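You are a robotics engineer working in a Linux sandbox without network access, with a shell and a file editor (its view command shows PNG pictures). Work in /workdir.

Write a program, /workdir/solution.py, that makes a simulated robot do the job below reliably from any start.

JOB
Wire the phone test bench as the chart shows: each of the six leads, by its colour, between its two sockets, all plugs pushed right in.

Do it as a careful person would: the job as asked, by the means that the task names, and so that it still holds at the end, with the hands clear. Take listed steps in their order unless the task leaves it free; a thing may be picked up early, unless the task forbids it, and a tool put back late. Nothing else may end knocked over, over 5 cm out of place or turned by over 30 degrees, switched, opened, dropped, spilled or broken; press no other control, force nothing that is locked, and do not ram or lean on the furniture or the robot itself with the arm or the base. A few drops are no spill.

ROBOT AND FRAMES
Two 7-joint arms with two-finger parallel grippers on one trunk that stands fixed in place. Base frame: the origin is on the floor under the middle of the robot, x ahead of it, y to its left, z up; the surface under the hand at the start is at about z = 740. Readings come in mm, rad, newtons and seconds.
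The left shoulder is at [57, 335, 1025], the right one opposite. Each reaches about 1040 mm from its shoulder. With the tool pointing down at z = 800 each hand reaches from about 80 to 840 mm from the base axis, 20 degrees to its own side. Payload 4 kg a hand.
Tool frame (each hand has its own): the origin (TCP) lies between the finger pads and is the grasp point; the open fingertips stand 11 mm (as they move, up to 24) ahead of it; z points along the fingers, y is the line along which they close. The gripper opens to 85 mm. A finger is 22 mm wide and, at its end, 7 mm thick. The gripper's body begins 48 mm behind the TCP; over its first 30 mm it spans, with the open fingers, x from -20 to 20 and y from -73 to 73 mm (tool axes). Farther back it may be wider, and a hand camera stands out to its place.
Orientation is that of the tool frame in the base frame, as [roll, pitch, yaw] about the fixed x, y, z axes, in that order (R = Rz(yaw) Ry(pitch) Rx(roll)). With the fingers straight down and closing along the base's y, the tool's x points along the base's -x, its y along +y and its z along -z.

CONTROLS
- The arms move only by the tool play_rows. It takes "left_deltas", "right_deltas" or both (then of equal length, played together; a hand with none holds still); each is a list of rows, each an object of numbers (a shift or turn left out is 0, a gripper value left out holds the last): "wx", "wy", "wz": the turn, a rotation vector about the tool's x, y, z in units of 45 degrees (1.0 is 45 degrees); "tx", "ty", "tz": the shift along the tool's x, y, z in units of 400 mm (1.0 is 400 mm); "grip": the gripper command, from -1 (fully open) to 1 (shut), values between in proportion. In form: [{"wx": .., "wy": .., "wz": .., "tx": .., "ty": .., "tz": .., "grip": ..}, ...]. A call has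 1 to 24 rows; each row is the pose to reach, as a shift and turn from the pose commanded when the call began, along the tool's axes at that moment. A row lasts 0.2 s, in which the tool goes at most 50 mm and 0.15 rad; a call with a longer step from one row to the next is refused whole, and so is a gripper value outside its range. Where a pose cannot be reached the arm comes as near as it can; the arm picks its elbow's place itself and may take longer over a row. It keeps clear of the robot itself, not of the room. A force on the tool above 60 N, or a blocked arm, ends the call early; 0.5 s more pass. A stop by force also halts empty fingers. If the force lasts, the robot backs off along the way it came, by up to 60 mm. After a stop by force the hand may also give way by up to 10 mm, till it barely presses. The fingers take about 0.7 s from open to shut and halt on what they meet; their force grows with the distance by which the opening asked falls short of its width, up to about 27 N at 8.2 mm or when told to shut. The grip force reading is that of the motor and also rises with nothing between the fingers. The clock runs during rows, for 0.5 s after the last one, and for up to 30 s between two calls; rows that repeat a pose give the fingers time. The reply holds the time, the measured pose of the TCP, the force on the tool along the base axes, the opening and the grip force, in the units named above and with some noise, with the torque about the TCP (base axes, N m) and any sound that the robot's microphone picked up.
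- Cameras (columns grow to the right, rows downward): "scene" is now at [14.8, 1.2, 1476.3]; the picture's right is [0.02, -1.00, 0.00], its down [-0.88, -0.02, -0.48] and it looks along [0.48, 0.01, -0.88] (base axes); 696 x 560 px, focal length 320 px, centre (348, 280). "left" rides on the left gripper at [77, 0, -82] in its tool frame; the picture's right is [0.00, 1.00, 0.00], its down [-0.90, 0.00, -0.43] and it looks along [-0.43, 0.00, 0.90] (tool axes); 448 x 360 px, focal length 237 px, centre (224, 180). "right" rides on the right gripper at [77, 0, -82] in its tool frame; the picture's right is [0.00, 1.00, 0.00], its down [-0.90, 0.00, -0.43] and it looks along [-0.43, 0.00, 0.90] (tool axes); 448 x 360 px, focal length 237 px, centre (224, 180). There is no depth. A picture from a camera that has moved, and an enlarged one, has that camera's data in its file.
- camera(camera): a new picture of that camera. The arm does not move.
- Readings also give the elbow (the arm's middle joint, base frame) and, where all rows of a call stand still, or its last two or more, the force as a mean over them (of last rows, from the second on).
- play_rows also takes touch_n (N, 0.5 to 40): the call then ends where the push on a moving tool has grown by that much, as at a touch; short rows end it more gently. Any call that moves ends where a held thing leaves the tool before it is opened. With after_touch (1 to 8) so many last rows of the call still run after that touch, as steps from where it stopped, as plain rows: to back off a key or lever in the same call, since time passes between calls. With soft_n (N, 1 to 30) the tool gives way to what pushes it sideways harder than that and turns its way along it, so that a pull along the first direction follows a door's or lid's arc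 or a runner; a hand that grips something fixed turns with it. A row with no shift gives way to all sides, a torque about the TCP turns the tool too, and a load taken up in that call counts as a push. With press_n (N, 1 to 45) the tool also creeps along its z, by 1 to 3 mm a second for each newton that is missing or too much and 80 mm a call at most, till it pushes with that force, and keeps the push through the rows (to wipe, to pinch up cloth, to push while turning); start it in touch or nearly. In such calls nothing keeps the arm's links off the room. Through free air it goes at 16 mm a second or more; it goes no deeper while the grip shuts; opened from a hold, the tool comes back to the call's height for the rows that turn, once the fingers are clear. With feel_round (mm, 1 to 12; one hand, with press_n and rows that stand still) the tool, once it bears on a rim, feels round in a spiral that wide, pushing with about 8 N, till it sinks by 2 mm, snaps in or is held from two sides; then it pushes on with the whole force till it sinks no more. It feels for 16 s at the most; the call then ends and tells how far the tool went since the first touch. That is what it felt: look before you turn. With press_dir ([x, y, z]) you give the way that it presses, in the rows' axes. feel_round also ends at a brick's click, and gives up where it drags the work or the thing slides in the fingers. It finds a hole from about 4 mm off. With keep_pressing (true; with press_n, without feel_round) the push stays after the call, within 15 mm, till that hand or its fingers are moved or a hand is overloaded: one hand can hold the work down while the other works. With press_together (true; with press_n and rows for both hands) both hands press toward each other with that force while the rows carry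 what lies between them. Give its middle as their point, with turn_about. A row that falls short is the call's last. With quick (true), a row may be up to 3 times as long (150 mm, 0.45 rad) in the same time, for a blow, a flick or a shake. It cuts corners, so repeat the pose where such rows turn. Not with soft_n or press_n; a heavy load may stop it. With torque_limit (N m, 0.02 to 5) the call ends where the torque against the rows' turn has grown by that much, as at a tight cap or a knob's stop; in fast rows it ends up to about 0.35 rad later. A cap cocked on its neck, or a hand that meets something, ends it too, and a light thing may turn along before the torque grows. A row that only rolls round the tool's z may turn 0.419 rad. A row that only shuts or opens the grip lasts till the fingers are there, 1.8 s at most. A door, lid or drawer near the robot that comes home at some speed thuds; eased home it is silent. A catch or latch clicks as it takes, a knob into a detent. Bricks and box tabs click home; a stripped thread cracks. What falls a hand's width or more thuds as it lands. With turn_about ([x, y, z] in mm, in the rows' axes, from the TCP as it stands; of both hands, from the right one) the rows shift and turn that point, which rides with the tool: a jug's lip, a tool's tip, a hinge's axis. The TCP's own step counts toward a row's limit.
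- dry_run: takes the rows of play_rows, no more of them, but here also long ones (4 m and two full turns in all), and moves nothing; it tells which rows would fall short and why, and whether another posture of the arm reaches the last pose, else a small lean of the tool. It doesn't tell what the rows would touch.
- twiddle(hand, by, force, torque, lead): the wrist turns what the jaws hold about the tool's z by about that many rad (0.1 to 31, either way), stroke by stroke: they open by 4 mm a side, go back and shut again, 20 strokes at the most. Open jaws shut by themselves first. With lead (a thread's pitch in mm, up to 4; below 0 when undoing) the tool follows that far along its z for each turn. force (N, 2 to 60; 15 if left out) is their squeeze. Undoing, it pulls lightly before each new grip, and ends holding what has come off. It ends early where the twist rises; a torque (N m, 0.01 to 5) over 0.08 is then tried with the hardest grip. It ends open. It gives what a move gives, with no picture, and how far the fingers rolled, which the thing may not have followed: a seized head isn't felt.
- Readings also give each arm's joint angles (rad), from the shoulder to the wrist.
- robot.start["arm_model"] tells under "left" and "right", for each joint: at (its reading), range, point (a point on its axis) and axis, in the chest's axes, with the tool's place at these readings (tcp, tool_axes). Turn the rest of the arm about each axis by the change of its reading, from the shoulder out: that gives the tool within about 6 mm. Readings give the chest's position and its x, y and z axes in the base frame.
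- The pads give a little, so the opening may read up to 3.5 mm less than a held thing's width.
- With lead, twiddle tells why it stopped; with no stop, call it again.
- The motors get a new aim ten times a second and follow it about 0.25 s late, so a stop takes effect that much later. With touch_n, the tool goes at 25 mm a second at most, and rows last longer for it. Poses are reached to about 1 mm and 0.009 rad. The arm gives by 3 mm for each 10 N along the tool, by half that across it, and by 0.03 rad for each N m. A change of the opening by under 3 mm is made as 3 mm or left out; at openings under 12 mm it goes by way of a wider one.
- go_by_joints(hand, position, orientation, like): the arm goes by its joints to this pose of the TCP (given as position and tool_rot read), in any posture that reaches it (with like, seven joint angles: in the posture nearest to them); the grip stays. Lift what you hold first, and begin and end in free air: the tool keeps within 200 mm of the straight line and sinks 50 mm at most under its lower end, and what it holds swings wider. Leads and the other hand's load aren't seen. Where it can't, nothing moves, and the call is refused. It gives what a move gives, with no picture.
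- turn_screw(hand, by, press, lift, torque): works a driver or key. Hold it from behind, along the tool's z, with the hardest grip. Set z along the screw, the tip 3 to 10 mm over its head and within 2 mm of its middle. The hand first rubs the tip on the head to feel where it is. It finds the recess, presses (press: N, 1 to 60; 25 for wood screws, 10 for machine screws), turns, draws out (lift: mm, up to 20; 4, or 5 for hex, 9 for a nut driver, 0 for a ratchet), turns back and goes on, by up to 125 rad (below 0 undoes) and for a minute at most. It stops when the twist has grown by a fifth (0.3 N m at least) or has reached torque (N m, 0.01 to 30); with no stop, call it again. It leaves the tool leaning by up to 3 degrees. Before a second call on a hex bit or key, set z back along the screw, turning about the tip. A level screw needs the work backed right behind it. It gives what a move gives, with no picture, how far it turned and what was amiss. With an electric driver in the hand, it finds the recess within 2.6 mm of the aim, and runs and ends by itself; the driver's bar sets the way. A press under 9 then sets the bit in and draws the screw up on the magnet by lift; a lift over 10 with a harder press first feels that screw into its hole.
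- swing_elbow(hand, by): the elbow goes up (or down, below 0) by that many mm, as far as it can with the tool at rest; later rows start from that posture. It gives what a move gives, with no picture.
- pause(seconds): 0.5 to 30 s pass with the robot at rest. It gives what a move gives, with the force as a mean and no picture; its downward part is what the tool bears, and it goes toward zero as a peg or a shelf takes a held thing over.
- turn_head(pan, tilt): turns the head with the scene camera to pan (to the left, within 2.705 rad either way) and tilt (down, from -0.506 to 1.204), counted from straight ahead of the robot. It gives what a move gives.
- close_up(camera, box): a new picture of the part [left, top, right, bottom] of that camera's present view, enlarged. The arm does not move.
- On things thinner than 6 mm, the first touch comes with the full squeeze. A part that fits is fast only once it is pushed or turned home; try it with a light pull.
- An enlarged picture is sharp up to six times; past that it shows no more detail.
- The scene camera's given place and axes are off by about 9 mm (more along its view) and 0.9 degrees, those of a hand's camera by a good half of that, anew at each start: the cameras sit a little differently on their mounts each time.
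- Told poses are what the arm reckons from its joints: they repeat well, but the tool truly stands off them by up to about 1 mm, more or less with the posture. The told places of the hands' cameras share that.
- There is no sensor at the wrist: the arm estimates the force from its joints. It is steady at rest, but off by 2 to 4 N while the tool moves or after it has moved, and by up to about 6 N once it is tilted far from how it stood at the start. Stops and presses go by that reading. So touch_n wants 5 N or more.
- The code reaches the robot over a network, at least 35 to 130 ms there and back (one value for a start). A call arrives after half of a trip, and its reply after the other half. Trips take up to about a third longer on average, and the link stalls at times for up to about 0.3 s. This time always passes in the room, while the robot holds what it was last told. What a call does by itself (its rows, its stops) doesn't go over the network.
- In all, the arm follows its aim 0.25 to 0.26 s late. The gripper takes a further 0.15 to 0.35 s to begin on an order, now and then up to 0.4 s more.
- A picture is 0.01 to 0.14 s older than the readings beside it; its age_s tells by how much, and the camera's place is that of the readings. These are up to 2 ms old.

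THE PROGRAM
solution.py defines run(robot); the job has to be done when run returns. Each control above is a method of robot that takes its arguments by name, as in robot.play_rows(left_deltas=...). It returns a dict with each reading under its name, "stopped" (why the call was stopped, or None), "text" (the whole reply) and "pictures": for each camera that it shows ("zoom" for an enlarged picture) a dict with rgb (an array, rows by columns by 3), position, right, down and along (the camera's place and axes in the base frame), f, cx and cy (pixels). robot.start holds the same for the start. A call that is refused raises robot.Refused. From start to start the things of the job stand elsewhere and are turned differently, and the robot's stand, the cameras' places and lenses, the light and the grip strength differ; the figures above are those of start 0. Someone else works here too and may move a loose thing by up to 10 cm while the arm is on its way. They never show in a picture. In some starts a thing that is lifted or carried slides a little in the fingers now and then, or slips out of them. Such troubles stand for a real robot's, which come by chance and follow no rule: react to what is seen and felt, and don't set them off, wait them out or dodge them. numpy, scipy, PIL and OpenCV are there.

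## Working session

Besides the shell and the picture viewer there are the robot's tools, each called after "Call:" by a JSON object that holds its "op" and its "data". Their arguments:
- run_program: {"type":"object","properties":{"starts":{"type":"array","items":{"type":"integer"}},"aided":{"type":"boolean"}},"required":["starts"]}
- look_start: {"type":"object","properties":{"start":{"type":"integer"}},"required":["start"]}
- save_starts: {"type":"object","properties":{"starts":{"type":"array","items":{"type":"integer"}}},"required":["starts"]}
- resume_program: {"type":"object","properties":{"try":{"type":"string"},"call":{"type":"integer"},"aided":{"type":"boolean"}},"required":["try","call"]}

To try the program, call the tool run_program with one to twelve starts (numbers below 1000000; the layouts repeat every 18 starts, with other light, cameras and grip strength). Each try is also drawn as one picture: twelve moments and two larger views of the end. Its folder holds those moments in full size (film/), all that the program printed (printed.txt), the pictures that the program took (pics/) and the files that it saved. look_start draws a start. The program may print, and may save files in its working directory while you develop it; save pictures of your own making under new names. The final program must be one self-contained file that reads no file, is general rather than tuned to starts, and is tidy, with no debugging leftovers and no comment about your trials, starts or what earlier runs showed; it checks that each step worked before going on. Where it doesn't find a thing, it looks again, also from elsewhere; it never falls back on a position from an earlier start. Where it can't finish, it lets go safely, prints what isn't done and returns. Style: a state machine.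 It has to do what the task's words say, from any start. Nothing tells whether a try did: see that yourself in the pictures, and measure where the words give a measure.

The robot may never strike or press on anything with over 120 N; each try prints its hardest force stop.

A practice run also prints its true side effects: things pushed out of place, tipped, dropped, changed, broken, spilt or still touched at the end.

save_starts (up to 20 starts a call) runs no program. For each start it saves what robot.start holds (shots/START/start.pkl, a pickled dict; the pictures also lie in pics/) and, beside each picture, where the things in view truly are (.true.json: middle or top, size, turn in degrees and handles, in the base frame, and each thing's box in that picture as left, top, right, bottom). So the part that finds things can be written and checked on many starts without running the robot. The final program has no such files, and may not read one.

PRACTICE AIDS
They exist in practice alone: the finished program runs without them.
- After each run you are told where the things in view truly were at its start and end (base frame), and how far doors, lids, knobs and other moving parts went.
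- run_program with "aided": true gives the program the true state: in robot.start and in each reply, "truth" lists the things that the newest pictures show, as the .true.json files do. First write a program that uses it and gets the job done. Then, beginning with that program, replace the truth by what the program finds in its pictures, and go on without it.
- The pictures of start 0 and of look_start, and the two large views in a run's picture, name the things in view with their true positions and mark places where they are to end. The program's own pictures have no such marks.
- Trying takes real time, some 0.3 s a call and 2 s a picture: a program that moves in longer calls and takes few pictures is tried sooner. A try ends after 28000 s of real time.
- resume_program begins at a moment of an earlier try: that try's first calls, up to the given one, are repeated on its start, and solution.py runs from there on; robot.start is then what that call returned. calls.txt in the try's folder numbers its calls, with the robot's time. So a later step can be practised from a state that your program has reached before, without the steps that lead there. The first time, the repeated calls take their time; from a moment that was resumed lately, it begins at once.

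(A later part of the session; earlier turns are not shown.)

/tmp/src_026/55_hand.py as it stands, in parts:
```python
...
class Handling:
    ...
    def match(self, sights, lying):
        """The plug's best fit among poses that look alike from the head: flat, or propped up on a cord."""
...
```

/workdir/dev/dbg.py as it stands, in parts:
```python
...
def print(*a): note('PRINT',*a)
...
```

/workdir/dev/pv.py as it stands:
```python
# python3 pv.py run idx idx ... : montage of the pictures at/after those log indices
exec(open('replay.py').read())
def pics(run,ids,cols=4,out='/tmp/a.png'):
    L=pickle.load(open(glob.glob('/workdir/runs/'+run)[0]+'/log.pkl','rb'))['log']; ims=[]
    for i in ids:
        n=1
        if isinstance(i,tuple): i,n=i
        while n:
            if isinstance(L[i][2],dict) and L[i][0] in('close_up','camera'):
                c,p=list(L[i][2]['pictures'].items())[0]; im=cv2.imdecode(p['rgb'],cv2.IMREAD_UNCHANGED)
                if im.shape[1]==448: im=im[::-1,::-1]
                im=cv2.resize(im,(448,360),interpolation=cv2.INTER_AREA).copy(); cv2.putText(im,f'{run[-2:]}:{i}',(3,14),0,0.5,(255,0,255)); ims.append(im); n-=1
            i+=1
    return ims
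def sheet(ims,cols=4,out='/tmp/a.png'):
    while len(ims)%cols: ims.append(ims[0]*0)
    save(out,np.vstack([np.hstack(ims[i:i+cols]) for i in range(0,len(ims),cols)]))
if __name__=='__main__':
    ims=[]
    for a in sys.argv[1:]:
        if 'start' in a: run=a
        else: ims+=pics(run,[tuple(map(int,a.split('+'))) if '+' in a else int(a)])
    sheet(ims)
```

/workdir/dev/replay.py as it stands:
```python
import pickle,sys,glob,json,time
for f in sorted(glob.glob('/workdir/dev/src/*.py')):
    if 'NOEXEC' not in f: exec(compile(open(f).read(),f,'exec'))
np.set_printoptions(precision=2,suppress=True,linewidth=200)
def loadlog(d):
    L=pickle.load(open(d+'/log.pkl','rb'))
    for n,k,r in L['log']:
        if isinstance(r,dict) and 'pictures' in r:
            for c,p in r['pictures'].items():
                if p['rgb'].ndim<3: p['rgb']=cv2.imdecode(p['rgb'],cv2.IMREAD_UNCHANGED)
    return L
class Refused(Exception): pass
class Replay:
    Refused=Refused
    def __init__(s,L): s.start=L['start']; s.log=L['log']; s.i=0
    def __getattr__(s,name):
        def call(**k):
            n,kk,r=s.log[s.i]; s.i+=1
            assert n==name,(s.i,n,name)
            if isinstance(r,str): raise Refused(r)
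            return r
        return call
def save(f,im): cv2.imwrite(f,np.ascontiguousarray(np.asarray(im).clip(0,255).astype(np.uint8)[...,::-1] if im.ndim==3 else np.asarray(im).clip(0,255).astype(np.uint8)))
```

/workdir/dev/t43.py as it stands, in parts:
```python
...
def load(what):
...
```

```bash
cd /workdir/dev; grep -v -E '^  (hold|socket|poke|push|rim|found|fine|crowd|free|seated)|^plugs' ../runs/026_start76/notes.txt | cut -c1-150
```

```text
bench [560.06 -99.93 738.91] 0.5559595622097055
== red meter in left 45 1.3 [-116.33  125.55    5.5 ] -105 floor 0.8 call 51 99.6
  grip 45 1.3 11.2 [-1.75 -0.37 -0.  ] 0.97 None [ 5.37 -0.   33.29]
  lay [-177.51  184.46    5.  ] 0 35 66
  tilt -9.7 13.1 12.2 [0.3 1.2 3.1]
  withdraw [-0.71  0.    0.71] None [-1.5  1.8  0.3]
== red supply plus right 37 1.9 [-144.16  208.06    5.5 ] 145 floor 0.8 call 140 253.0
  grip 37 1.9 11.2 [ 0.62 -0.77  0.  ] 0.98 None [ 7.73 -0.   33.52]
  withdraw [-0.8  0.   0.6] None [-0.6  0.   0.4]
== yellow phone plus right 45 1.9 [ -79.91 -147.06    5.5 ] -95 floor 4.4 call 182 319.2
  grip 45 1.9 11.2 [0.01 0.88 0.  ] 0.96 None [ 1.87 -0.   36.93]
  lay [-146.62   40.74    5.  ] 0 35 197
  withdraw [-0.64 -0.3   0.71] None [ 0.   1.1 -0.8]
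== yellow meter out right 45 1.2 [-154.74   71.39    5.5 ] 125 floor 4.4 call 231 432.4
PRINT    stopped 241 play_rows stopped in row 7 (right hand): the force on the tool changed by as much as was asked; the commanded pose now lies on th
PRINT something is in the fingers' way
TROUBLE something is in the fingers' way 241
  withdraw [ 0.   -0.64  0.77] None [ 0.2  0.7 -0.4]
== yellow meter out right 45 1.2 [-154.74   71.39    5.5 ] 125 floor 4.4 call 249 459.1
PRINT    stopped 259 play_rows stopped in row 6 (right hand): the force on the tool changed by as much as was asked; the commanded pose now lies on th
PRINT something is in the fingers' way
TROUBLE something is in the fingers' way 259
  withdraw [ 0.   -0.64  0.77] None [0.4 0.8 1.3]
== unplug yellow call 267 486.2
  regrip 10.8
  lay [-209.88   -6.2     5.  ] 0 35 277
  withdraw [-0.64 -0.3   0.71] None [ 0.2  1.3 -0.3]
== yellow meter out right 45 1.3 [-195.5    29.37    5.5 ] 170 floor 4.4 call 310 582.6
PRINT    stopped 320 play_rows stopped in row 6 (right hand): the force on the tool changed by as much as was asked; the commanded pose now lies on th
PRINT something is in the fingers' way
TROUBLE something is in the fingers' way 320
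  withdraw [ 0.   -0.19  0.98] None [-0.6  0.2  1.1]
== yellow meter out right 45 1.3 [-195.5    29.37    5.5 ] 170 floor 4.4 call 328 609.6
PRINT    stopped 338 play_rows stopped in row 6 (right hand): the force on the tool changed by as much as was asked; the commanded pose now lies on th
PRINT something is in the fingers' way
TROUBLE something is in the fingers' way 338
  withdraw [ 0.   -0.19  0.98] None [-1.   0.8 -0.1]
== unplug yellow call 346 636.6
  regrip 10.8
  lay [-146.62   40.74    5.  ] 0 0 356
  withdraw [-0.64 -0.3   0.71] None [ 0.9  1.2 -0.2]
== yellow meter out right 45 1.2 [-117.68   64.65    5.5 ] 130 floor 0.8 call 389 732.7
  grip 45 1.2 11.2 [ 0.29 -0.74  0.  ] 0.98 None [ 4.52  0.   33.68]
PRINT    stopped 404 play_rows stopped in row 12 (right hand): the held thing left the tool; the commanded pose is now the measured one
PRINT the right arm did not arrive: stopped in row 12 (right hand): the held thing left the tool; the commanded pose is now the measured one
TROUBLE the right arm did not arrive: stopped in row 12 (right hand): the held thing left the tool; the commanded pose is now the measured one 404
  withdraw [-0.71 -0.    0.71] None [-0.8  0.3  0.6]
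== unplug yellow call 412 773.8
  regrip 10.8
PRINT the right arm did not arrive: out of reach
TROUBLE the right arm did not arrive: out of reach 426
== white supply usb right 45 1.3 [-164.24   65.84    4.45] 90 floor 0.8 call 433 817.6
  grip 45 1.3 16.0 [ 0.03 -0.35 -0.  ] 0.98 None [ 3.8  -0.   34.71]
  withdraw [-0.71  0.    0.71] None [0.1 0.4 0.4]
== white tester in left 45 1.6 [-110.58 -168.77    4.45] -120 floor 4.4 call 476 886.7
PRINT    stopped 486 play_rows stopped in row 7 (left hand): the force on the tool changed by as much as was asked; the commanded pose now lies on the
PRINT something is in the fingers' way
TROUBLE something is in the fingers' way 486
  withdraw [0.   0.56 0.83] None [-2.2  0.6 -1.1]
== white tester in left 45 1.6 [-111.53 -167.16    4.45] -125 floor 4.4 call 494 916.3
  grip 45 1.7 16.0 [-0.95  0.91  0.  ] 0.75 None [ 3.22  0.   36.15]
  wiggle Y -4 0.3 [-2.4  5.  13. ] False
  wiggle Y 0 0.2 [-3.   5.4 11.6] False
  wiggle X 4 0.1 [-2.3  5.6 11.9] False
  wiggle X 0 -0.3 [-1.5  5.2 11.4] False
  wiggle Y 4 -0.4 [-2.3  5.4 12.9] False
  wiggle Y 0 -0.3 [-2.7  4.4 12.7] False
  wiggle X -4 -0.8 [-2.   3.8 12.1] False
  wiggle X 0 -4.3 [-1.6  2.5  9.4] True
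  withdraw [-0.71  0.    0.71] None [-1.2  0.5 -0.2]
== blue tester out right 53 1.8 [-126.4   -22.55    4.45] 100 floor 0.8 call 551 1004.2
  grip 53 1.8 16.0 [-0.45 -0.77 -0.  ] 0.78 None [ 0.71 -0.   35.46]
  lay [-171.08 -341.96    5.  ] 0 35 566
  withdraw [-0.6  0.   0.8] None [-0.8  1.  -0.2]
== blue phone usb right 53 2.0 [-156.12 -370.31    4.45] -140 floor 0.8 call 603 1106.8
  grip 61 3.0 13.2 [ 0.45  0.26 -0.  ] 0.73 None [-2.72 -0.   33.96]
  tilt -1.8 3.9 3.9 [-1.9 -0.8  6.9]
  withdraw [-0.48  0.    0.87] None [-0.5  0.5 -0.5]
== black supply minus right 45 1.4 [-206.78  395.13    5.5 ] 90 floor 0.8 call 656 1202.8
  grip 45 1.7 10.8 [-0.15 -1.1  -0.  ] 0.97 None [ 4.58 -0.   33.86]
  withdraw [-0.71  0.    0.71] None [-0.6  0.6  0.5]
== black phone minus right 45 2.2 [-181.55 -259.14    5.5 ] -85 floor 0.8 call 699 1277.3
  grip 45 2.3 11.2 [ 0.41  0.42 -0.  ] 0.97 None [ 5.06 -0.   33.75]
  withdraw [-0.64 -0.3   0.71] None [0.  1.8 1.2]
== green supply earth left 45 1.3 [-225.21  137.29    5.5 ] -100 floor 0.8 call 741 1355.4
  grip 45 1.3 11.2 [-1.6  -0.04  0.  ] 0.97 None [ 5.51 -0.   33.65]
  withdraw [-0.71  0.    0.71] None [ 0.1  0.8 -0.3]
== green earth point left 37 2.4 [-108.44  395.62    5.5 ] 170 floor 0.8 call 785 1429.0
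  grip 45 2.2 11.2 [0.2  1.19 0.  ] 0.93 None [ 5.76 -0.   33.04]
  tilt -2.3 11.3 10.6 [1.  1.2 5.4]
  withdraw [-0.64 -0.3   0.71] None [-1.7  1.9 -1. ]
== yellow meter out left 45 1.6 [ -73.73 -167.25    5.5 ] -60 floor 0.8 call 832 1501.5
  grip 45 1.6 11.2 [-0.47 -1.45  0.  ] 0.94 None [ 6.25 -0.   32.84]
  lay [-169.04  240.95    5.  ] 0 0 847
  wiggle Y -4 5.5 [-4.   4.  10.9] False
  wiggle Y 0 5.2 [-6.2  4.  11.5] False
  wiggle X 18 5.3 [-6.9  4.7 11.9] False
  wiggle X 0 4.9 [-5.9  4.1 13.8] False
  wiggle Y 4 4.6 [-8.   5.9 14.1] False
  wiggle Y 0 4.4 [-6.4  4.7 12.8] False
  wiggle X -18 4.2 [-4.6  4.3 13.5] False
  wiggle X 0 4.2 [-6.2  4.9 12.5] False
  withdraw [-0.71  0.    0.71] None [-1.2  1.1  0. ]
== yellow phone plus right 45 1.5 [-159.71  203.74    5.5 ] 130 floor 0.8 call 900 1637.0
  grip 45 1.5 10.8 [ 0.52 -0.96  0.  ] 0.96 None [ 4.89 -0.   34.28]
PRINT    stopped 936 play_rows stopped in row 13 (right hand): the force on the tool changed by as much as was asked; the commanded pose now lies on t
  withdraw [-0.64  0.3   0.71] stopped in row 13 (right hand): the force on the tool changed by as much as was asked; the commanded pose now lies on t
PRINT    stopped 937 play_rows stopped in row 3 (right hand): the force on the tool changed by as much as was asked; the commanded pose now lies on th
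  withdraw [-0.35  0.16  0.92] stopped in row 3 (right hand): the force on the tool changed by as much as was asked; the commanded pose now lies on th
PRINT    stopped 938 play_rows stopped in row 4 (right hand): the force on the tool changed by as much as was asked; the commanded pose now lies on th
  withdraw [0. 0. 1.] stopped in row 4 (right hand): the force on the tool changed by as much as was asked; the commanded pose now lies on the row's l
PRINT    stopped 939 go_by_joints stopped (right hand): the force on the tool passed its limit at 67 N (the readings are from after the stop); the com
PRINT the right arm was stopped: stopped (right hand): the force on the tool passed its limit at 67 N (the readings are from after the stop); the comm
TROUBLE the right arm was stopped: stopped (right hand): the force on the tool passed its limit at 67 N (the readings are from after the stop); the co
PRINT    stopped 941 play_rows stopped in row 4 (right hand): the force on the tool changed by as much as was asked; the commanded pose now lies on th
  withdraw [-0.5   0.5   0.71] stopped in row 4 (right hand): the force on the tool changed by as much as was asked; the commanded pose now lies on th
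PRINT    stopped 942 play_rows stopped in row 3 (right hand): the force on the tool changed by as much as was asked; the commanded pose now lies on th
  withdraw [-0.27  0.27  0.93] stopped in row 3 (right hand): the force on the tool changed by as much as was asked; the commanded pose now lies on th
PRINT    stopped 943 play_rows stopped in row 4 (right hand): the force on the tool changed by as much as was asked; the commanded pose now lies on th
  withdraw [0. 0. 1.] stopped in row 4 (right hand): the force on the tool changed by as much as was asked; the commanded pose now lies on the row's l
== doubt meter out call 957 1719.6
  regrip 12.5
  withdraw [-0.71  0.    0.71] None [-0.9  2.3  0.3]
== yellow phone plus right 30 3.6 [-126.8    28.91    5.5 ] 150 floor 0.8 call 995 1764.9
  grip 30 3.6 11.2 [ 0.47 -0.41  0.  ] 0.96 None [10.5  -0.   31.34]
PRINT    stopped 1032 play_rows stopped in row 14 (right hand): the force on the tool changed by as much as was asked; the commanded pose now lies on 
  withdraw [0. 0. 1.] stopped in row 14 (right hand): the force on the tool changed by as much as was asked; the commanded pose now lies on the row's 
PRINT    stopped 1034 go_by_joints stopped (right hand): the arm was blocked (hand on something outside); the commanded pose is now the measured one
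PRINT the right arm was stopped: stopped (right hand): the arm was blocked (hand on something outside); the commanded pose is now the measured one
TROUBLE the right arm was stopped: stopped (right hand): the arm was blocked (hand on something outside); the commanded pose is now the measured one 1
  withdraw [-0.48  0.61  0.63] None [-1.3 -0.5  0.7]
  search left [] 1058
  search right [[-29.0, -101.0, 6.0, -100, 0.48]] 1064
== unplug yellow call 1069 1867.8
PRINT the right arm cannot get back to phone plus
TROUBLE the right arm cannot get back to phone plus 1069
  search left [] 1078
  search right [] 1084
== unplug yellow call 1089 1887.7
PRINT the right arm cannot get back to phone plus
TROUBLE the right arm cannot get back to phone plus 1089
== yellow meter out right 30 2.4 [-182.18 -529.71    5.5 ] 100 floor 0.8 call 1093 1887.7
  grip 30 2.4 12.7 [-0.04 -1.02 -0.  ] 0.93 None [10.29  0.   31.84]
  tilt -2.5 11.3 10.8 [ 0.  -1.5  5.1]
  withdraw [-0.87  0.    0.5 ] None [-1.   1.2  0.9]
== yellow phone plus right 45 2.2 [ -40.67 -296.69    5.5 ] -55 floor 0.8 call 1155 1979.4
  grip 45 2.0 12.7 [-0.41  0.53 -0.  ] 0.88 None [ 5.46  0.   33.84]
  withdraw [-0.64  0.3   0.71] None [-1.   1.1  0.9]
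PRINT All twelve plugs are in.
END 12 2063.7 2193 cpu 105
```

```bash
cd /workdir/dev; ls ../runs/026_start76/film; python3 pv.py 026_start76 238+3 317+3 396+3 483+3 897+2 911+2
```

```text
00_0s.png
01_107s.png
02_267s.png
03_459s.png
04_709s.png
05_916s.png
06_1277s.png
07_1502s.png
08_1765s.png
09_1849s.png
10_1889s.png
11_2067s.png
```

View /tmp/a.png

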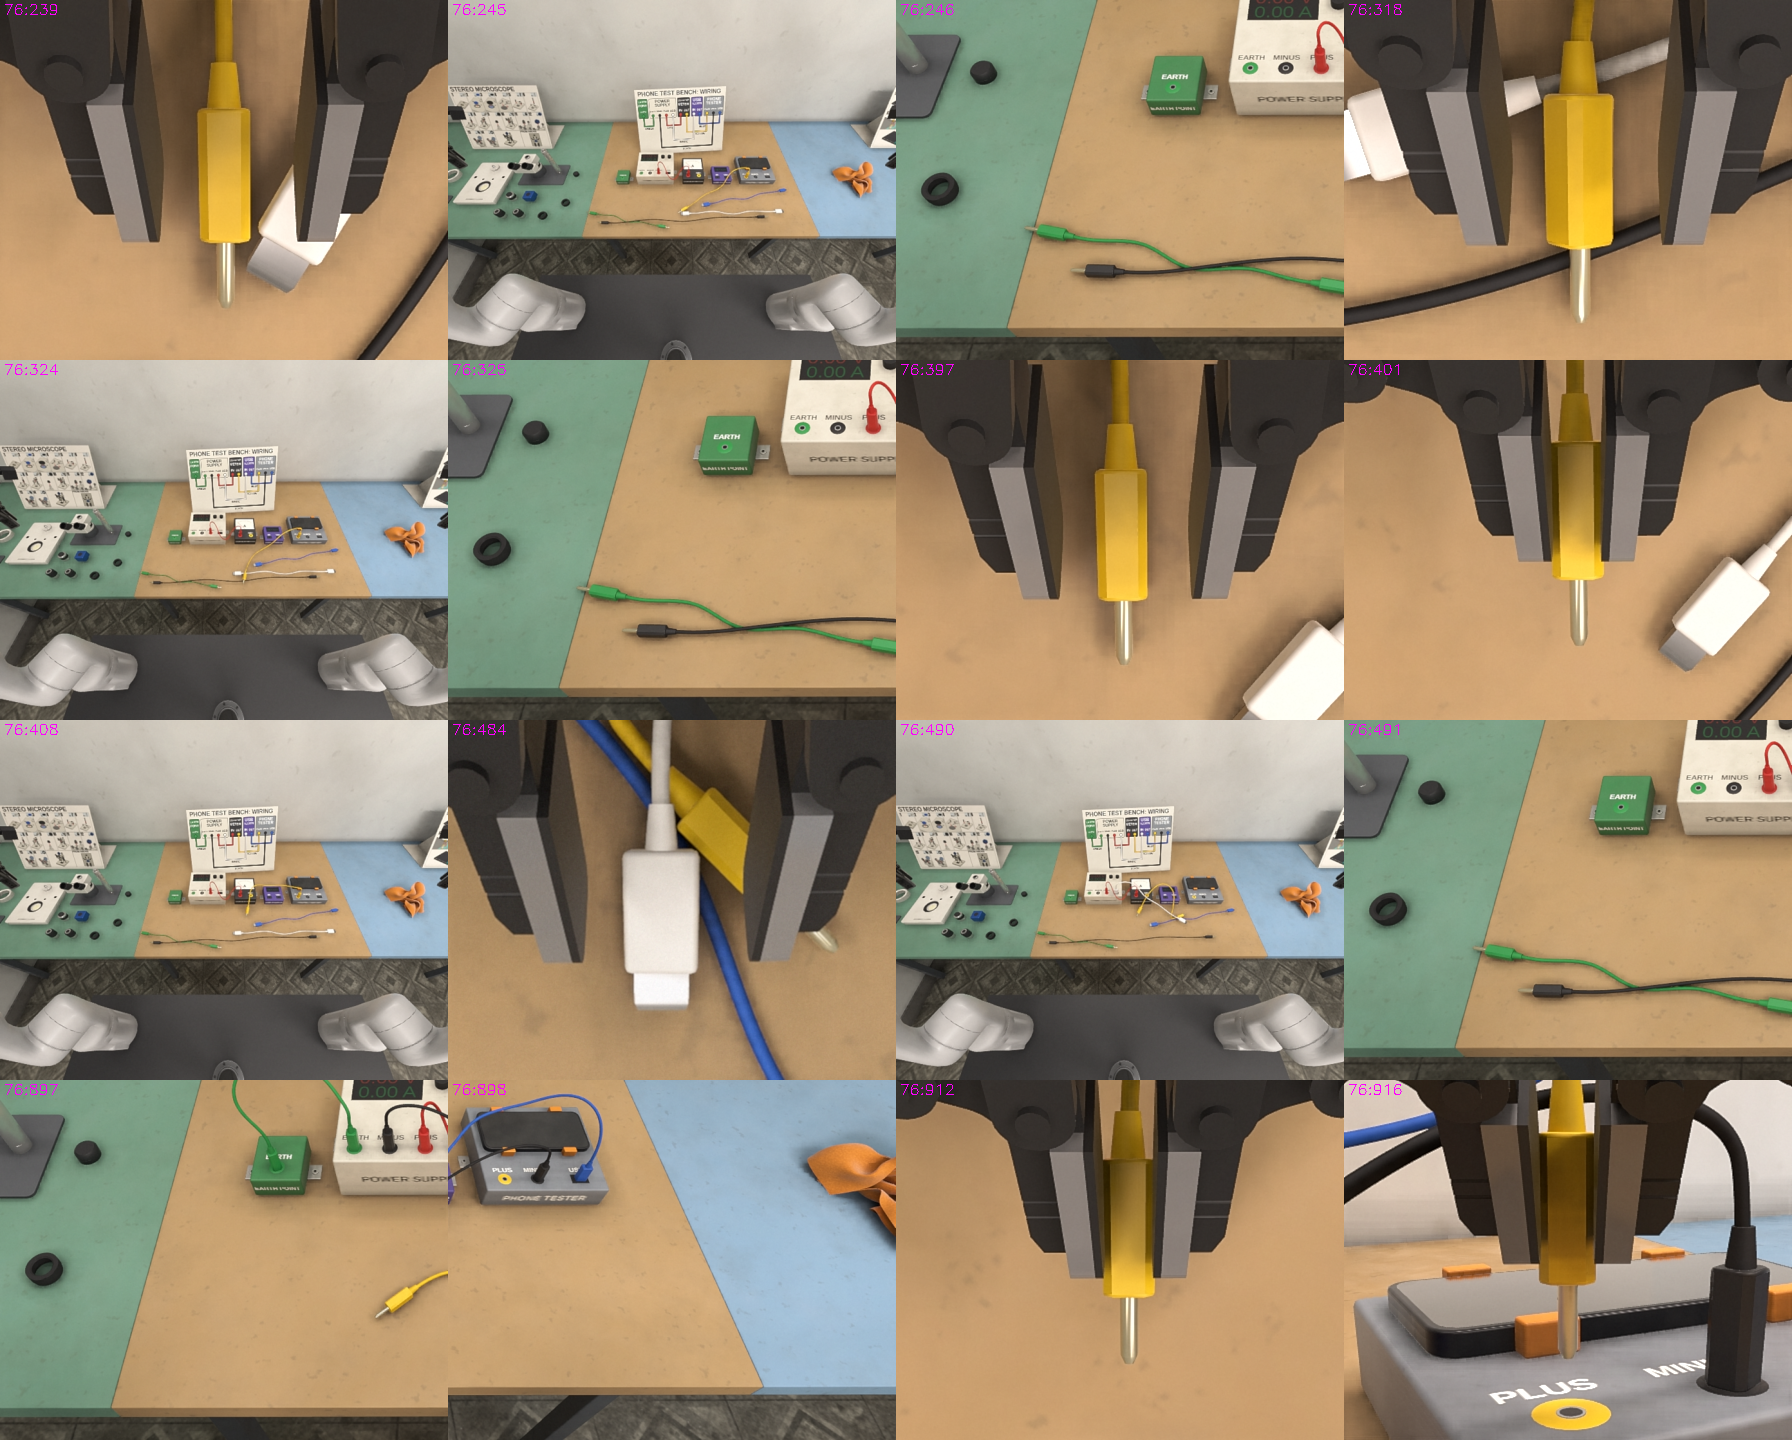

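```bash
cd /workdir/dev; cat t13.py | head -20; python3 t13.py 026_start76 398 432 | cut -c1-220
```

```text
exec(open('replay.py').read())
L=loadlog(sys.argv[1]); a,b=int(sys.argv[2]),int(sys.argv[3])
prev=None
for i,(n,k,r) in enumerate(L['log']):
    if a<=i<=b and n=='play_rows':
        h='left' if 'left_deltas' in k else 'right'
        row=k[h+'_deltas'][-1]; R=Rotation.from_euler('xyz',r[h+'_tool_rot']).as_matrix()
        print(i,len(k[h+'_deltas']),R@np.array([row['tx'],row['ty'],row['tz']])*400,np.array(r[h+'_position']),np.degrees(r[h+'_tool_rot']),np.array(r[h+'_wrist_force']),np.array(r[h+'_wrist_torque']),r['clock'])Traceback (most recent call last):
  File "/workdir/dev/t13.py", line 2, in <module>
    L=loadlog(sys.argv[1]); a,b=int(sys.argv[2]),int(sys.argv[3])
  File "<string>", line 6, in loadlog
FileNotFoundError: [Errno 2] No such file or directory: '026_start76/log.pkl'
```

```bash
cd /workdir/runs; for d in 02[0-6]_*; do python3 - "$d" <<'E'
import sys,re
d=sys.argv[1]
try: N=open(d+'/notes.txt').read()
except: sys.exit()
o=re.findall(r'^== (green|red|white|yellow|blue|black) ',N,re.M)
if 'black' in o and any(c!='black' for c in o[o.index('black'):]):
    print(d,' '.join(c[:3] for c in o), '| snags', len(re.findall(r'withdraw.*stopped',N)), 'troubles', N.count('TROUBLE'))
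E
done
```

```text
020_start28 red red yel yel yel whi whi gre gre bla bla blu blu | snags 0 troubles 1
020_start35 red whi whi blu blu gre gre gre gre bla bla yel yel yel yel red red red | snags 0 troubles 6
022_start39 red red whi whi yel yel blu blu bla bla gre gre | snags 0 troubles 0
022_start40 red red yel yel yel whi whi blu blu bla bla gre gre | snags 0 troubles 1
023_start46 red red yel yel whi whi gre gre bla bla blu blu | snags 0 troubles 0
024_start43 bla gre gre | snags 0 troubles 3
025_start57 red red whi whi yel yel blu blu bla bla gre gre gre | snags 0 troubles 1
025_start58 red red yel yel whi whi blu blu bla bla gre gre | snags 0 troubles 0
025_start64 red red yel yel whi whi gre gre bla bla blu blu | snags 0 troubles 0
026_start75 red whi whi red red yel yel blu blu bla bla gre gre | snags 0 troubles 1
026_start76 red red yel yel yel yel yel yel whi whi whi blu blu bla bla gre gre yel yel yel yel yel | snags 7 troubles 11
026_start86 red red yel blu blu gre gre yel bla bla whi whi yel yel yel | snags 0 troubles 4
```

```bash
cd /workdir/dev; python3 t13.py ../runs/026_start76 398 432 | cut -c1-220; python3 t13.py ../runs/026_start76 933 944 | cut -c1-220
```

```text
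398 7 [  0.31  -0.7  -16.  ] [459.7 -55.6 765.6] [179.79 -45.09 130.81] [0.5 1.5 5.1] [-0.32 -0.29  0.34] 749.6
399 1 [0. 0. 0.] [458.8 -55.8 765.7] [179.79 -45.32 130.81] [-0.6 -1.1  5.9] [-0.17 -0.15  0.16] 751.0
400 7 [-0.28  0.53 50.  ] [459.  -55.3 814.1] [179.79 -45.21 130.81] [0.2 1.1 0.6] [-0.02 -0.21  0.05] 754.0
402 12 [ 6.71 -1.08 46.3 ] [484.3 -81.7 842.3] [179.91   0.   155.21] [-0.1  0.7  1.9] [-0.16 -0.15  0.04] 757.2
403 12 [ 24.63 -13.87  24.51] [ 510.9 -108.7  842.3] [179.79  44.92 179.91] [0.  0.1 0.9] [-0.02  0.2   0.1 ] 760.2
404 1 [0. 0. 0.] [ 510.8 -108.7  842.3] [179.79  44.92 179.91] [0.  0.1 1. ] [-0.04  0.23  0.11] 761.4
405 18 [-63.55  -0.35  63.73] [ 447.1 -108.8  906.1] [179.79  44.92 180.02] [-0.8  0.3  0.6] [ 0.17  0.02 -0.09] 765.6
414 1 [0. 0. 0.] [ 452.8 -372.8  893. ] [ 180.02   45.09 -155.21] [0.2 0.1 1.3] [0.04 0.06 0.22] 786.3
415 20 [ 87.51  40.74 -92.23] [ 540.6 -331.4  800.1] [ 179.91   45.09 -155.21] [-1.2  0.5  1.5] [-0.24 -0.03  0.15] 792.5
416 2 [0. 0. 0.] [ 540.3 -331.7  800.5] [ 180.02   45.09 -155.21] [-1.5  0.4  1.6] [-0.23 -0.12  0.16] 793.5
417 1 [0. 0. 0.] [ 540.3 -331.7  800.5] [ 180.02   45.09 -155.21] [-1.6  0.6  1.5] [-0.21 -0.13  0.17] 794.9
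419 14 [-0.75 -0.16 29.79] [ 539.5 -332.3  830.8] [ 180.02   45.09 -155.21] [-0.6 -0.1  0.6] [ 0.06 -0.03 -0.06] 798.4
421 5 [-28.99 -13.64  -1.1 ] [ 510.2 -345.4  829.8] [ 180.02   45.09 -155.21] [1.1 0.1 1.9] [-0.04  0.34  0.23] 800.5
422 5 [28.98 13.66  1.06] [ 540.1 -331.9  830.9] [ 179.97   45.03 -155.21] [-0.4  0.7  0.6] [-0.27  0.    0.11] 802.1
423 5 [-28.98 -13.66  -1.1 ] [ 510.1 -345.9  829.7] [ 179.97   45.09 -155.21] [0.  0.5 0.5] [-0.1   0.05  0.17] 803.7
424 12 [-54.85  39.26  -2.26] [ 484.9 -283.4  829.8] [ 180.02   -0.11 -123.7 ] [-0.5 -0.1  0.5] [-0.04 -0.18  0.02] 806.7
425 12 [-30.03  38.82 -40.55] [ 480.  -233.4  820. ] [-176.93  -35.92 -101.18] [-0.6  0.3  0.1] [-0.03 -0.33  0.  ] 809.3
426 11 [  1.18  11.96 -50.6 ] [ 478.6 -231.6  810. ] [-176.93  -37.3  -100.04] [-1.1 -0.5  0.7] [ 0.13 -0.22  0.04] 810.5
427 1 [0. 0. 0.] [ 478.7 -231.7  810.1] [-176.99  -37.3   -99.98] [-1.1 -0.4  0.8] [ 0.12 -0.22  0.04] 811.7
933 1 [0. 0. 0.] [ 542.8 -314.3  802.6] [179.97  44.98 154.99] [-0.3  1.1  1. ] [-0.13  0.22  0.02] 1698.2
934 7 [-27.36  12.23  26.96] [ 516.  -302.1  828.9] [-179.91   44.98  154.99] [-1.1  1.3  0.7] [-0.1  -0.09  0.07] 1700.8
935 18 [-56.86  28.12  63.85] [ 482.1 -288.1  864.5] [-179.16   44.81  154.87] [ 2.4 -0.2 -2.4] [-0.22  0.12 -0.21] 1704.0
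936 18 [-30.5   15.47  83.25] [ 481.1 -288.3  867.9] [-178.42   44.63  154.81] [ 3.1 -1.9 -4.2] [-0.26  0.27 -0.23] 1705.3
937 18 [ 0.52  0.89 89.99] [ 483.2 -289.3  871.6] [-177.5    44.58  154.93] [ 3.  -1.2 -3.9] [-0.12  0.21 -0.17] 1706.6
939 1 [0. 0. 0.] [ 488.  -302.5  902.2] [-163.52   41.6   159.51] [  9.5   3.1 -19.5] [-1.63  0.63 -0.81] 1709.9
940 18 [-42.06  47.49  63.84] [ 483.8 -302.2  900.8] [-160.08   41.02  160.43] [ 4.3  1.8 -9.4] [-0.88  0.32 -0.35] 1711.3
941 18 [-22.13  26.71  83.05] [ 482.2 -302.5  902.1] [-157.79   40.51  161.  ] [ 2.9  0.7 -6.9] [-0.67  0.14 -0.32] 1712.6
942 18 [ 1.71  2.46 89.95] [ 482.8 -304.3  905.2] [-155.39   39.99  161.69] [ 1.8  0.8 -4.8] [-0.4   0.09 -0.29] 1714.0
```

View /workdir/runs/026_start76/film.png

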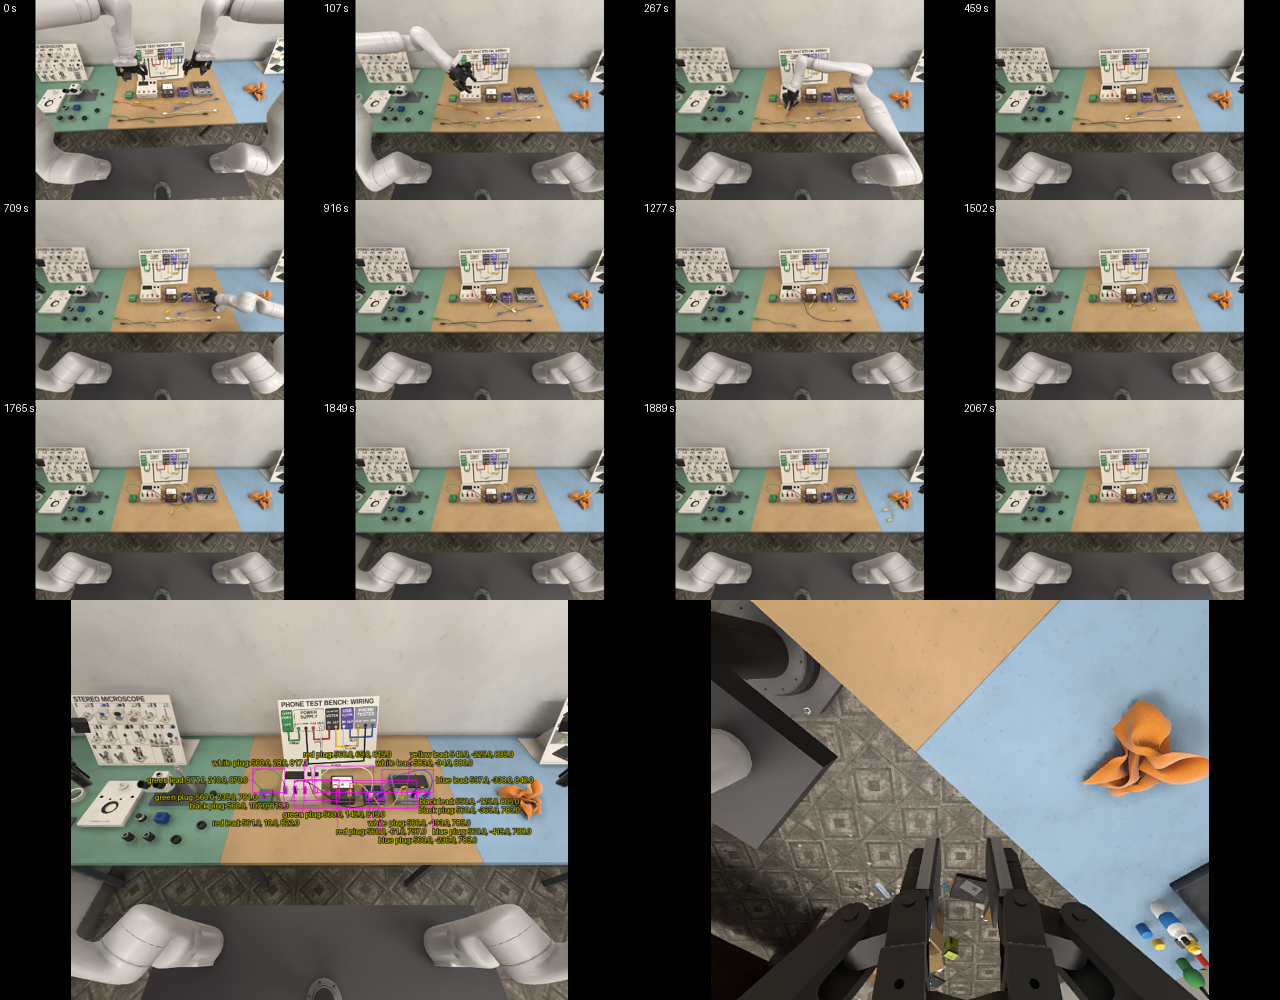

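```bash
cd /workdir/dev; cat > t59.py <<'E'
import re,glob,numpy as np
R=[]
for f in sorted(glob.glob('/workdir/runs/02[0-6]_*/notes.txt')):
    cur=None;last=None;wig=0;crowd=0;hs=[]
    for l in open(f):
        if l.startswith('  wiggle'): wig+=1
        if l.startswith('  crowd'): crowd=int(l.split()[1])
        if l.startswith('  push'):
            m=re.match(r'\s+push (\S+) \[(.*?)\] \[(.*?)\] (\w+)',l); last=(-float(m[2].split()[0]),float(m[3].split()[2]),m[4]); cur0=cur; hs.append(round(last[0],1))
        elif last and not l.startswith('  '):
            if last[2]=='True': R.append((last[0],last[1],wig,crowd,f.split('/')[-2],cur0,hs[-6:]))
            last=None;wig=0;crowd=0;hs=[]
        if l.startswith('== '): cur=l.split('[')[0].strip()
R.sort(reverse=True); print(len(R), np.percentile([r[0] for r in R],[1,10,50,90,95,99]))
for r in R[:32]: print(*r)
print()
for r in R:
    if r[3]>20 and 'phone minus' in r[5]: print(*r)
E
python3 t59.py | cut -c1-150
```

```text
738 [-3.4741 -0.62   -0.11    0.26    0.603   1.8778]
2.84 16.3 1 0 022_start59 == unplug black call 821 1549.2 [3.1, 3.1, 3.0, 2.9, 2.9, 2.8]
2.53 14.3 2 0 025_start43 == blue phone usb right 45 1.6 [4.1, 3.6, 2.5, 2.5, 2.4, 2.5]
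2.21 23.5 8 0 023_start43 == black phone minus right 45 1.4 [2.4, 2.4, 2.4, 2.3, 2.4, 2.2]
2.19 14.4 1 0 023_start55 == black phone minus right 45 3.0 [3.9, 2.1, 1.8, 1.8, 2.2, 2.2]
2.16 14.2 2 0 021_start53 == blue phone usb right 45 1.3 [3.6, 2.2, 2.3, 2.3, 2.3, 2.2]
2.12 15.1 1 0 025_start43 == blue phone usb right 45 1.6 [3.8, 3.7, 2.2, 2.2, 2.1, 2.1]
1.95 5.2 14 0 026_start67 == yellow meter out right 45 1.3 [7.7, 7.7, 7.8, 7.7, 5.7, 1.9]
1.9 14.1 1 0 025_start61 == white tester in left 30 2.9 [3.5, 1.8, 1.9, 1.9, 1.9, 1.9]
1.84 16.3 0 0 026_start80 == blue phone usb right 61 3.6 [3.7, 3.6, 3.5, 1.8]
1.8 14.6 0 0 021_start45 == blue phone usb right 45 1.5 [5.6, 5.6, 5.3, 5.1, 1.8, 1.8]
1.77 14.3 2 0 025_start43 == blue tester out right 45 1.3 [4.3, 4.2, 1.7, 1.7, 1.8, 1.8]
1.64 17.0 0 0 022_start39 == yellow meter out right 45 1.3 [5.0, 4.5, 4.1, 2.3, 2.0, 1.6]
1.6 16.0 4 0 025_start77 == black phone minus right 61 2.7 [7.4, 1.5, 1.5, 1.6]
1.54 14.3 7 0 022_start44 == black supply minus right 45 1.7 [1.6, 1.6, 1.6, 1.6, 1.6, 1.5]
1.52 16.2 2 0 021_start38 == blue phone usb right 45 1.4 [3.2, 2.3, 1.5, 1.5, 1.5, 1.5]
1.37 14.2 1 0 025_start43 == blue phone usb right 45 1.5 [5.4, 5.2, 1.3, 1.3, 1.3, 1.4]
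1.28 15.0 1 0 021_start45 == black phone minus right 45 1.6 [5.1, 4.5, 1.2, 1.2, 1.2, 1.3]
1.26 14.6 2 0 021_start56 == blue phone usb right 45 1.3 [3.6, 1.3, 1.4, 1.4, 1.4, 1.3]
1.18 15.6 0 0 022_start50 == yellow meter out right 45 1.7 [5.3, 4.9, 4.5, 4.0, 1.2, 1.2]
1.17 14.9 1 0 020_start33 == blue phone usb right 53 2.3 [1.7, 1.2, 1.2, 1.2, 1.2, 1.2]
1.16 14.4 6 0 025_start65 == black supply minus left 53 2.2 [6.7, 6.6, 6.6, 1.1, 1.1, 1.2]
1.15 14.1 4 0 021_start53 == yellow phone plus right 45 1.5 [4.6, 4.1, 1.1, 1.1, 1.1, 1.1]
1.11 19.0 0 52 026_start73 == black phone minus right 53 3.2 [4.7, 4.0, 2.4, 1.9, 1.5, 1.1]
1.06 15.7 0 0 026_start76 == red meter in left 45 1.3 [5.6, 5.5, 1.1, 1.0, 1.1, 1.1]
1.05 14.8 2 0 023_start77 == yellow meter out right 37 2.3 [7.0, 7.0, 6.6, 1.0, 1.0, 1.1]
1.03 18.2 0 47 026_start73 == black phone minus right 45 3.0 [5.1, 4.7, 4.3, 3.8, 2.3, 1.0]
0.93 16.3 2 0 026_start67 == black phone minus right 45 1.3 [0.9, 0.9, 0.9, 0.9, 0.9, 0.9]
0.93 16.2 0 0 025_start66 == yellow phone plus right 45 1.6 [5.6, 5.2, 4.7, 4.5, 4.3, 0.9]
0.87 17.3 0 76 026_start67 == red meter in left 37 1.7 [4.4, 4.1, 2.4, 1.8, 1.7, 0.9]
0.82 14.4 7 0 021_start56 == black phone minus right 45 1.5 [4.2, 0.8, 0.9, 0.8, 0.8, 0.8]
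0.79 15.1 10 0 023_start77 == blue tester out left 37 2.0 [4.5, 0.8, 0.7, 0.8, 0.7, 0.8]
0.78 14.1 7 0 025_start61 == black supply minus right 45 1.5 [0.8, 0.8, 0.8, 0.8, 0.8, 0.8]

1.11 19.0 0 52 026_start73 == black phone minus right 53 3.2 [4.7, 4.0, 2.4, 1.9, 1.5, 1.1]
1.03 18.2 0 47 026_start73 == black phone minus right 45 3.0 [5.1, 4.7, 4.3, 3.8, 2.3, 1.0]
0.63 17.0 0 65 026_start80 == black phone minus left 45 1.7 [4.6, 4.2, 4.2, 2.2, 2.2, 0.6]
-0.09 15.0 0 38 025_start55 == black phone minus right 45 3.0 [5.1, 4.4, 4.1, -0.1, -0.1, -0.1]
-0.18 16.4 0 51 025_start43 == black phone minus right 53 1.9 [4.5, 4.0, 3.6, -0.3, -0.2, -0.2]
-0.18 15.9 0 24 025_start58 == black phone minus right 53 2.1 [5.1, 4.5, 4.1, -0.1, -0.1, -0.2]
```

```bash
cd /workdir; f=$(ls shots/*/pics/*scene*.true.json shots/*/*scene*.true.json 2>/dev/null | head -1); echo $f; head -c 900 $f; echo; cat dev/dbg.py
```

```text
shots/0/pics/000_scene.true.json
{"time_s": 0.0, "things": [{"name": "black lead", "centre": [305.0, 22.0, 742.0], "corners": [[309.0, 316.0, 745.0], [297.0, -273.0, 745.0], [297.0, -273.0, 745.0], [309.0, 316.0, 745.0]], "top_z": 745.0, "box": [222, 314, 464, 324]}, {"name": "black plug", "centre": [310.0, 341.0, 745.0], "size": [11.0, 11.0, 53.0], "yaw": -1.0, "tilt": 90, "foot_top_z": [740.0, 751.0], "box": [200, 312, 222, 318]}, {"name": "black plug", "centre": [297.0, -298.0, 745.0], "size": [11.0, 11.0, 53.0], "yaw": 179.0, "tilt": 90, "foot_top_z": [740.0, 751.0], "box": [464, 320, 486, 326]}, {"name": "green lead", "centre": [342.0, 235.0, 743.0], "corners": [[336.0, 110.0, 745.0], [336.0, 110.0, 745.0], [345.0, 359.0, 745.0], [345.0, 359.0, 745.0]], "top_z": 745.0, "box": [208, 300, 306, 308]}, {"name": "green plug", "centre": [346.0, 384.0, 745.0], "size": [11.0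, 11.0, 53.0], "yaw": -2.0, "tilt": 90, "foot_top


# ---- development only
import pickle as _pickle, time as _time, traceback as _tb
np.set_printoptions(precision=2, suppress=True, linewidth=200)
class Logged:
    def __init__(s, robot):
        s._r = robot; s.start = robot.start; s.Refused = robot.Refused; s.log = []; s.clock = 0; s.t0=_time.time()
    def __getattr__(s, name):
        f = getattr(s._r, name)
        def call(**k):
            try: r = f(**k)
            except s.Refused as e:
                s.log.append((name, k, 'REFUSED ' + str(e))); print('   refused', name, e); raise
            s.clock = r.get('clock', s.clock)
            rr = dict(r)
            if 'pictures' in rr:
                rr['pictures'] = {c: dict(p, rgb=cv2.imencode('.png', np.asarray(p['rgb']))[1]) for c, p in rr['pictures'].items()}
            s.log.append((name, k, rr))
            if r.get('stopped'): print('   stopped', len(s.log), name, r['stopped'])
            return r
        return call
    def save(s, **extra):
        _pickle.dump(dict(start=s.start, log=s.log, **extra), open('log.pkl', 'wb'))
import builtins as _b
_logf = open('notes.txt', 'w')
def note(*a): _b.print(*a, file=_logf); _logf.flush()
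def rel(a,b):
    d=a.inverse()@b; return np.r_[d.p,np.degrees(rotation_vector(d.R))]
def print(*a): note('PRINT',*a)
def run(robot):
    robot=Logged(robot); job=None
    try:
        job=Job(robot); job.run(job.survey); note('END',len(job.plugged),robot.clock,round(_time.time()-robot.t0),'cpu',round(_time.process_time()))
    except Exception: note(_tb.format_exc())
    finally:
        robot.save(origin=job.bench.origin,error=job.cameras.error,yaw=job.bench.yaw,offsets=job.bench.offsets,gain=job.cameras.gain)
```

```bash
cd /workdir/dev; cat > t60.py <<'E'
exec(open('replay.py').read())
R=[]
for d in sorted(glob.glob('/workdir/runs/02[356]_*')):
    L=pickle.load(open(d+'/log.pkl','rb'))['log']; sn=False
    for i,(n,k,r) in enumerate(L):
        if n!='play_rows' or not isinstance(r,dict): continue
        if 'snap' in str(r.get('heard')):
            h='left' if 'left_deltas' in k else 'right'
            zs=[]
            for j in range(i,min(i+22,len(L))):
                if L[j][0]!='play_rows' or h+'_deltas' not in L[j][1] or 'grip' in L[j][1][h+'_deltas'][0]: break
                zs.append((L[j][2][h+'_position'][2],L[j][2][h+'_wrist_force'][2]))
            if len(zs)>1: R.append((round(zs[-1][0]-zs[-2][0],1),zs[-2][1],zs[-1][1],d[-11:],i,round(zs[0][0]-zs[-2][0],1)))
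R.sort(reverse=True); print(len(R),np.percentile([r[0] for r in R],[1,10,50,90,95,99]))
for r in R[:16]: print(*r)
E
python3 t60.py
```

```text
451 [0.05 0.2  0.3  0.4  0.5  0.65]
1.7 15.5 6.1 023_start55 635 -2.0
1.7 13.9 1.4 026_start80 645 0.0
0.9 21.2 -1.3 023_start43 886 0.0
0.9 18.9 0.1 023_start54 397 0.3
0.7 19.6 1.4 023_start68 521 0.0
0.6 17.2 1.8 025_start63 399 0.1
0.6 16.5 -0.4 025_start65 434 0.1
0.6 16.0 -0.9 026_start76 889 0.0
0.6 15.9 -0.7 025_start66 390 0.2
0.6 14.3 -0.6 023_start48 458 0.1
0.6 13.8 -1.3 025_start66 299 0.1
0.5 20.8 2.8 025_start64 310 0.0
0.5 19.2 2.1 026_start67 560 0.0
0.5 18.3 2.5 025_start66 133 0.2
0.5 18.3 1.2 026_start78 459 0.2
0.5 17.8 4.1 023_start43 326 0.1
```

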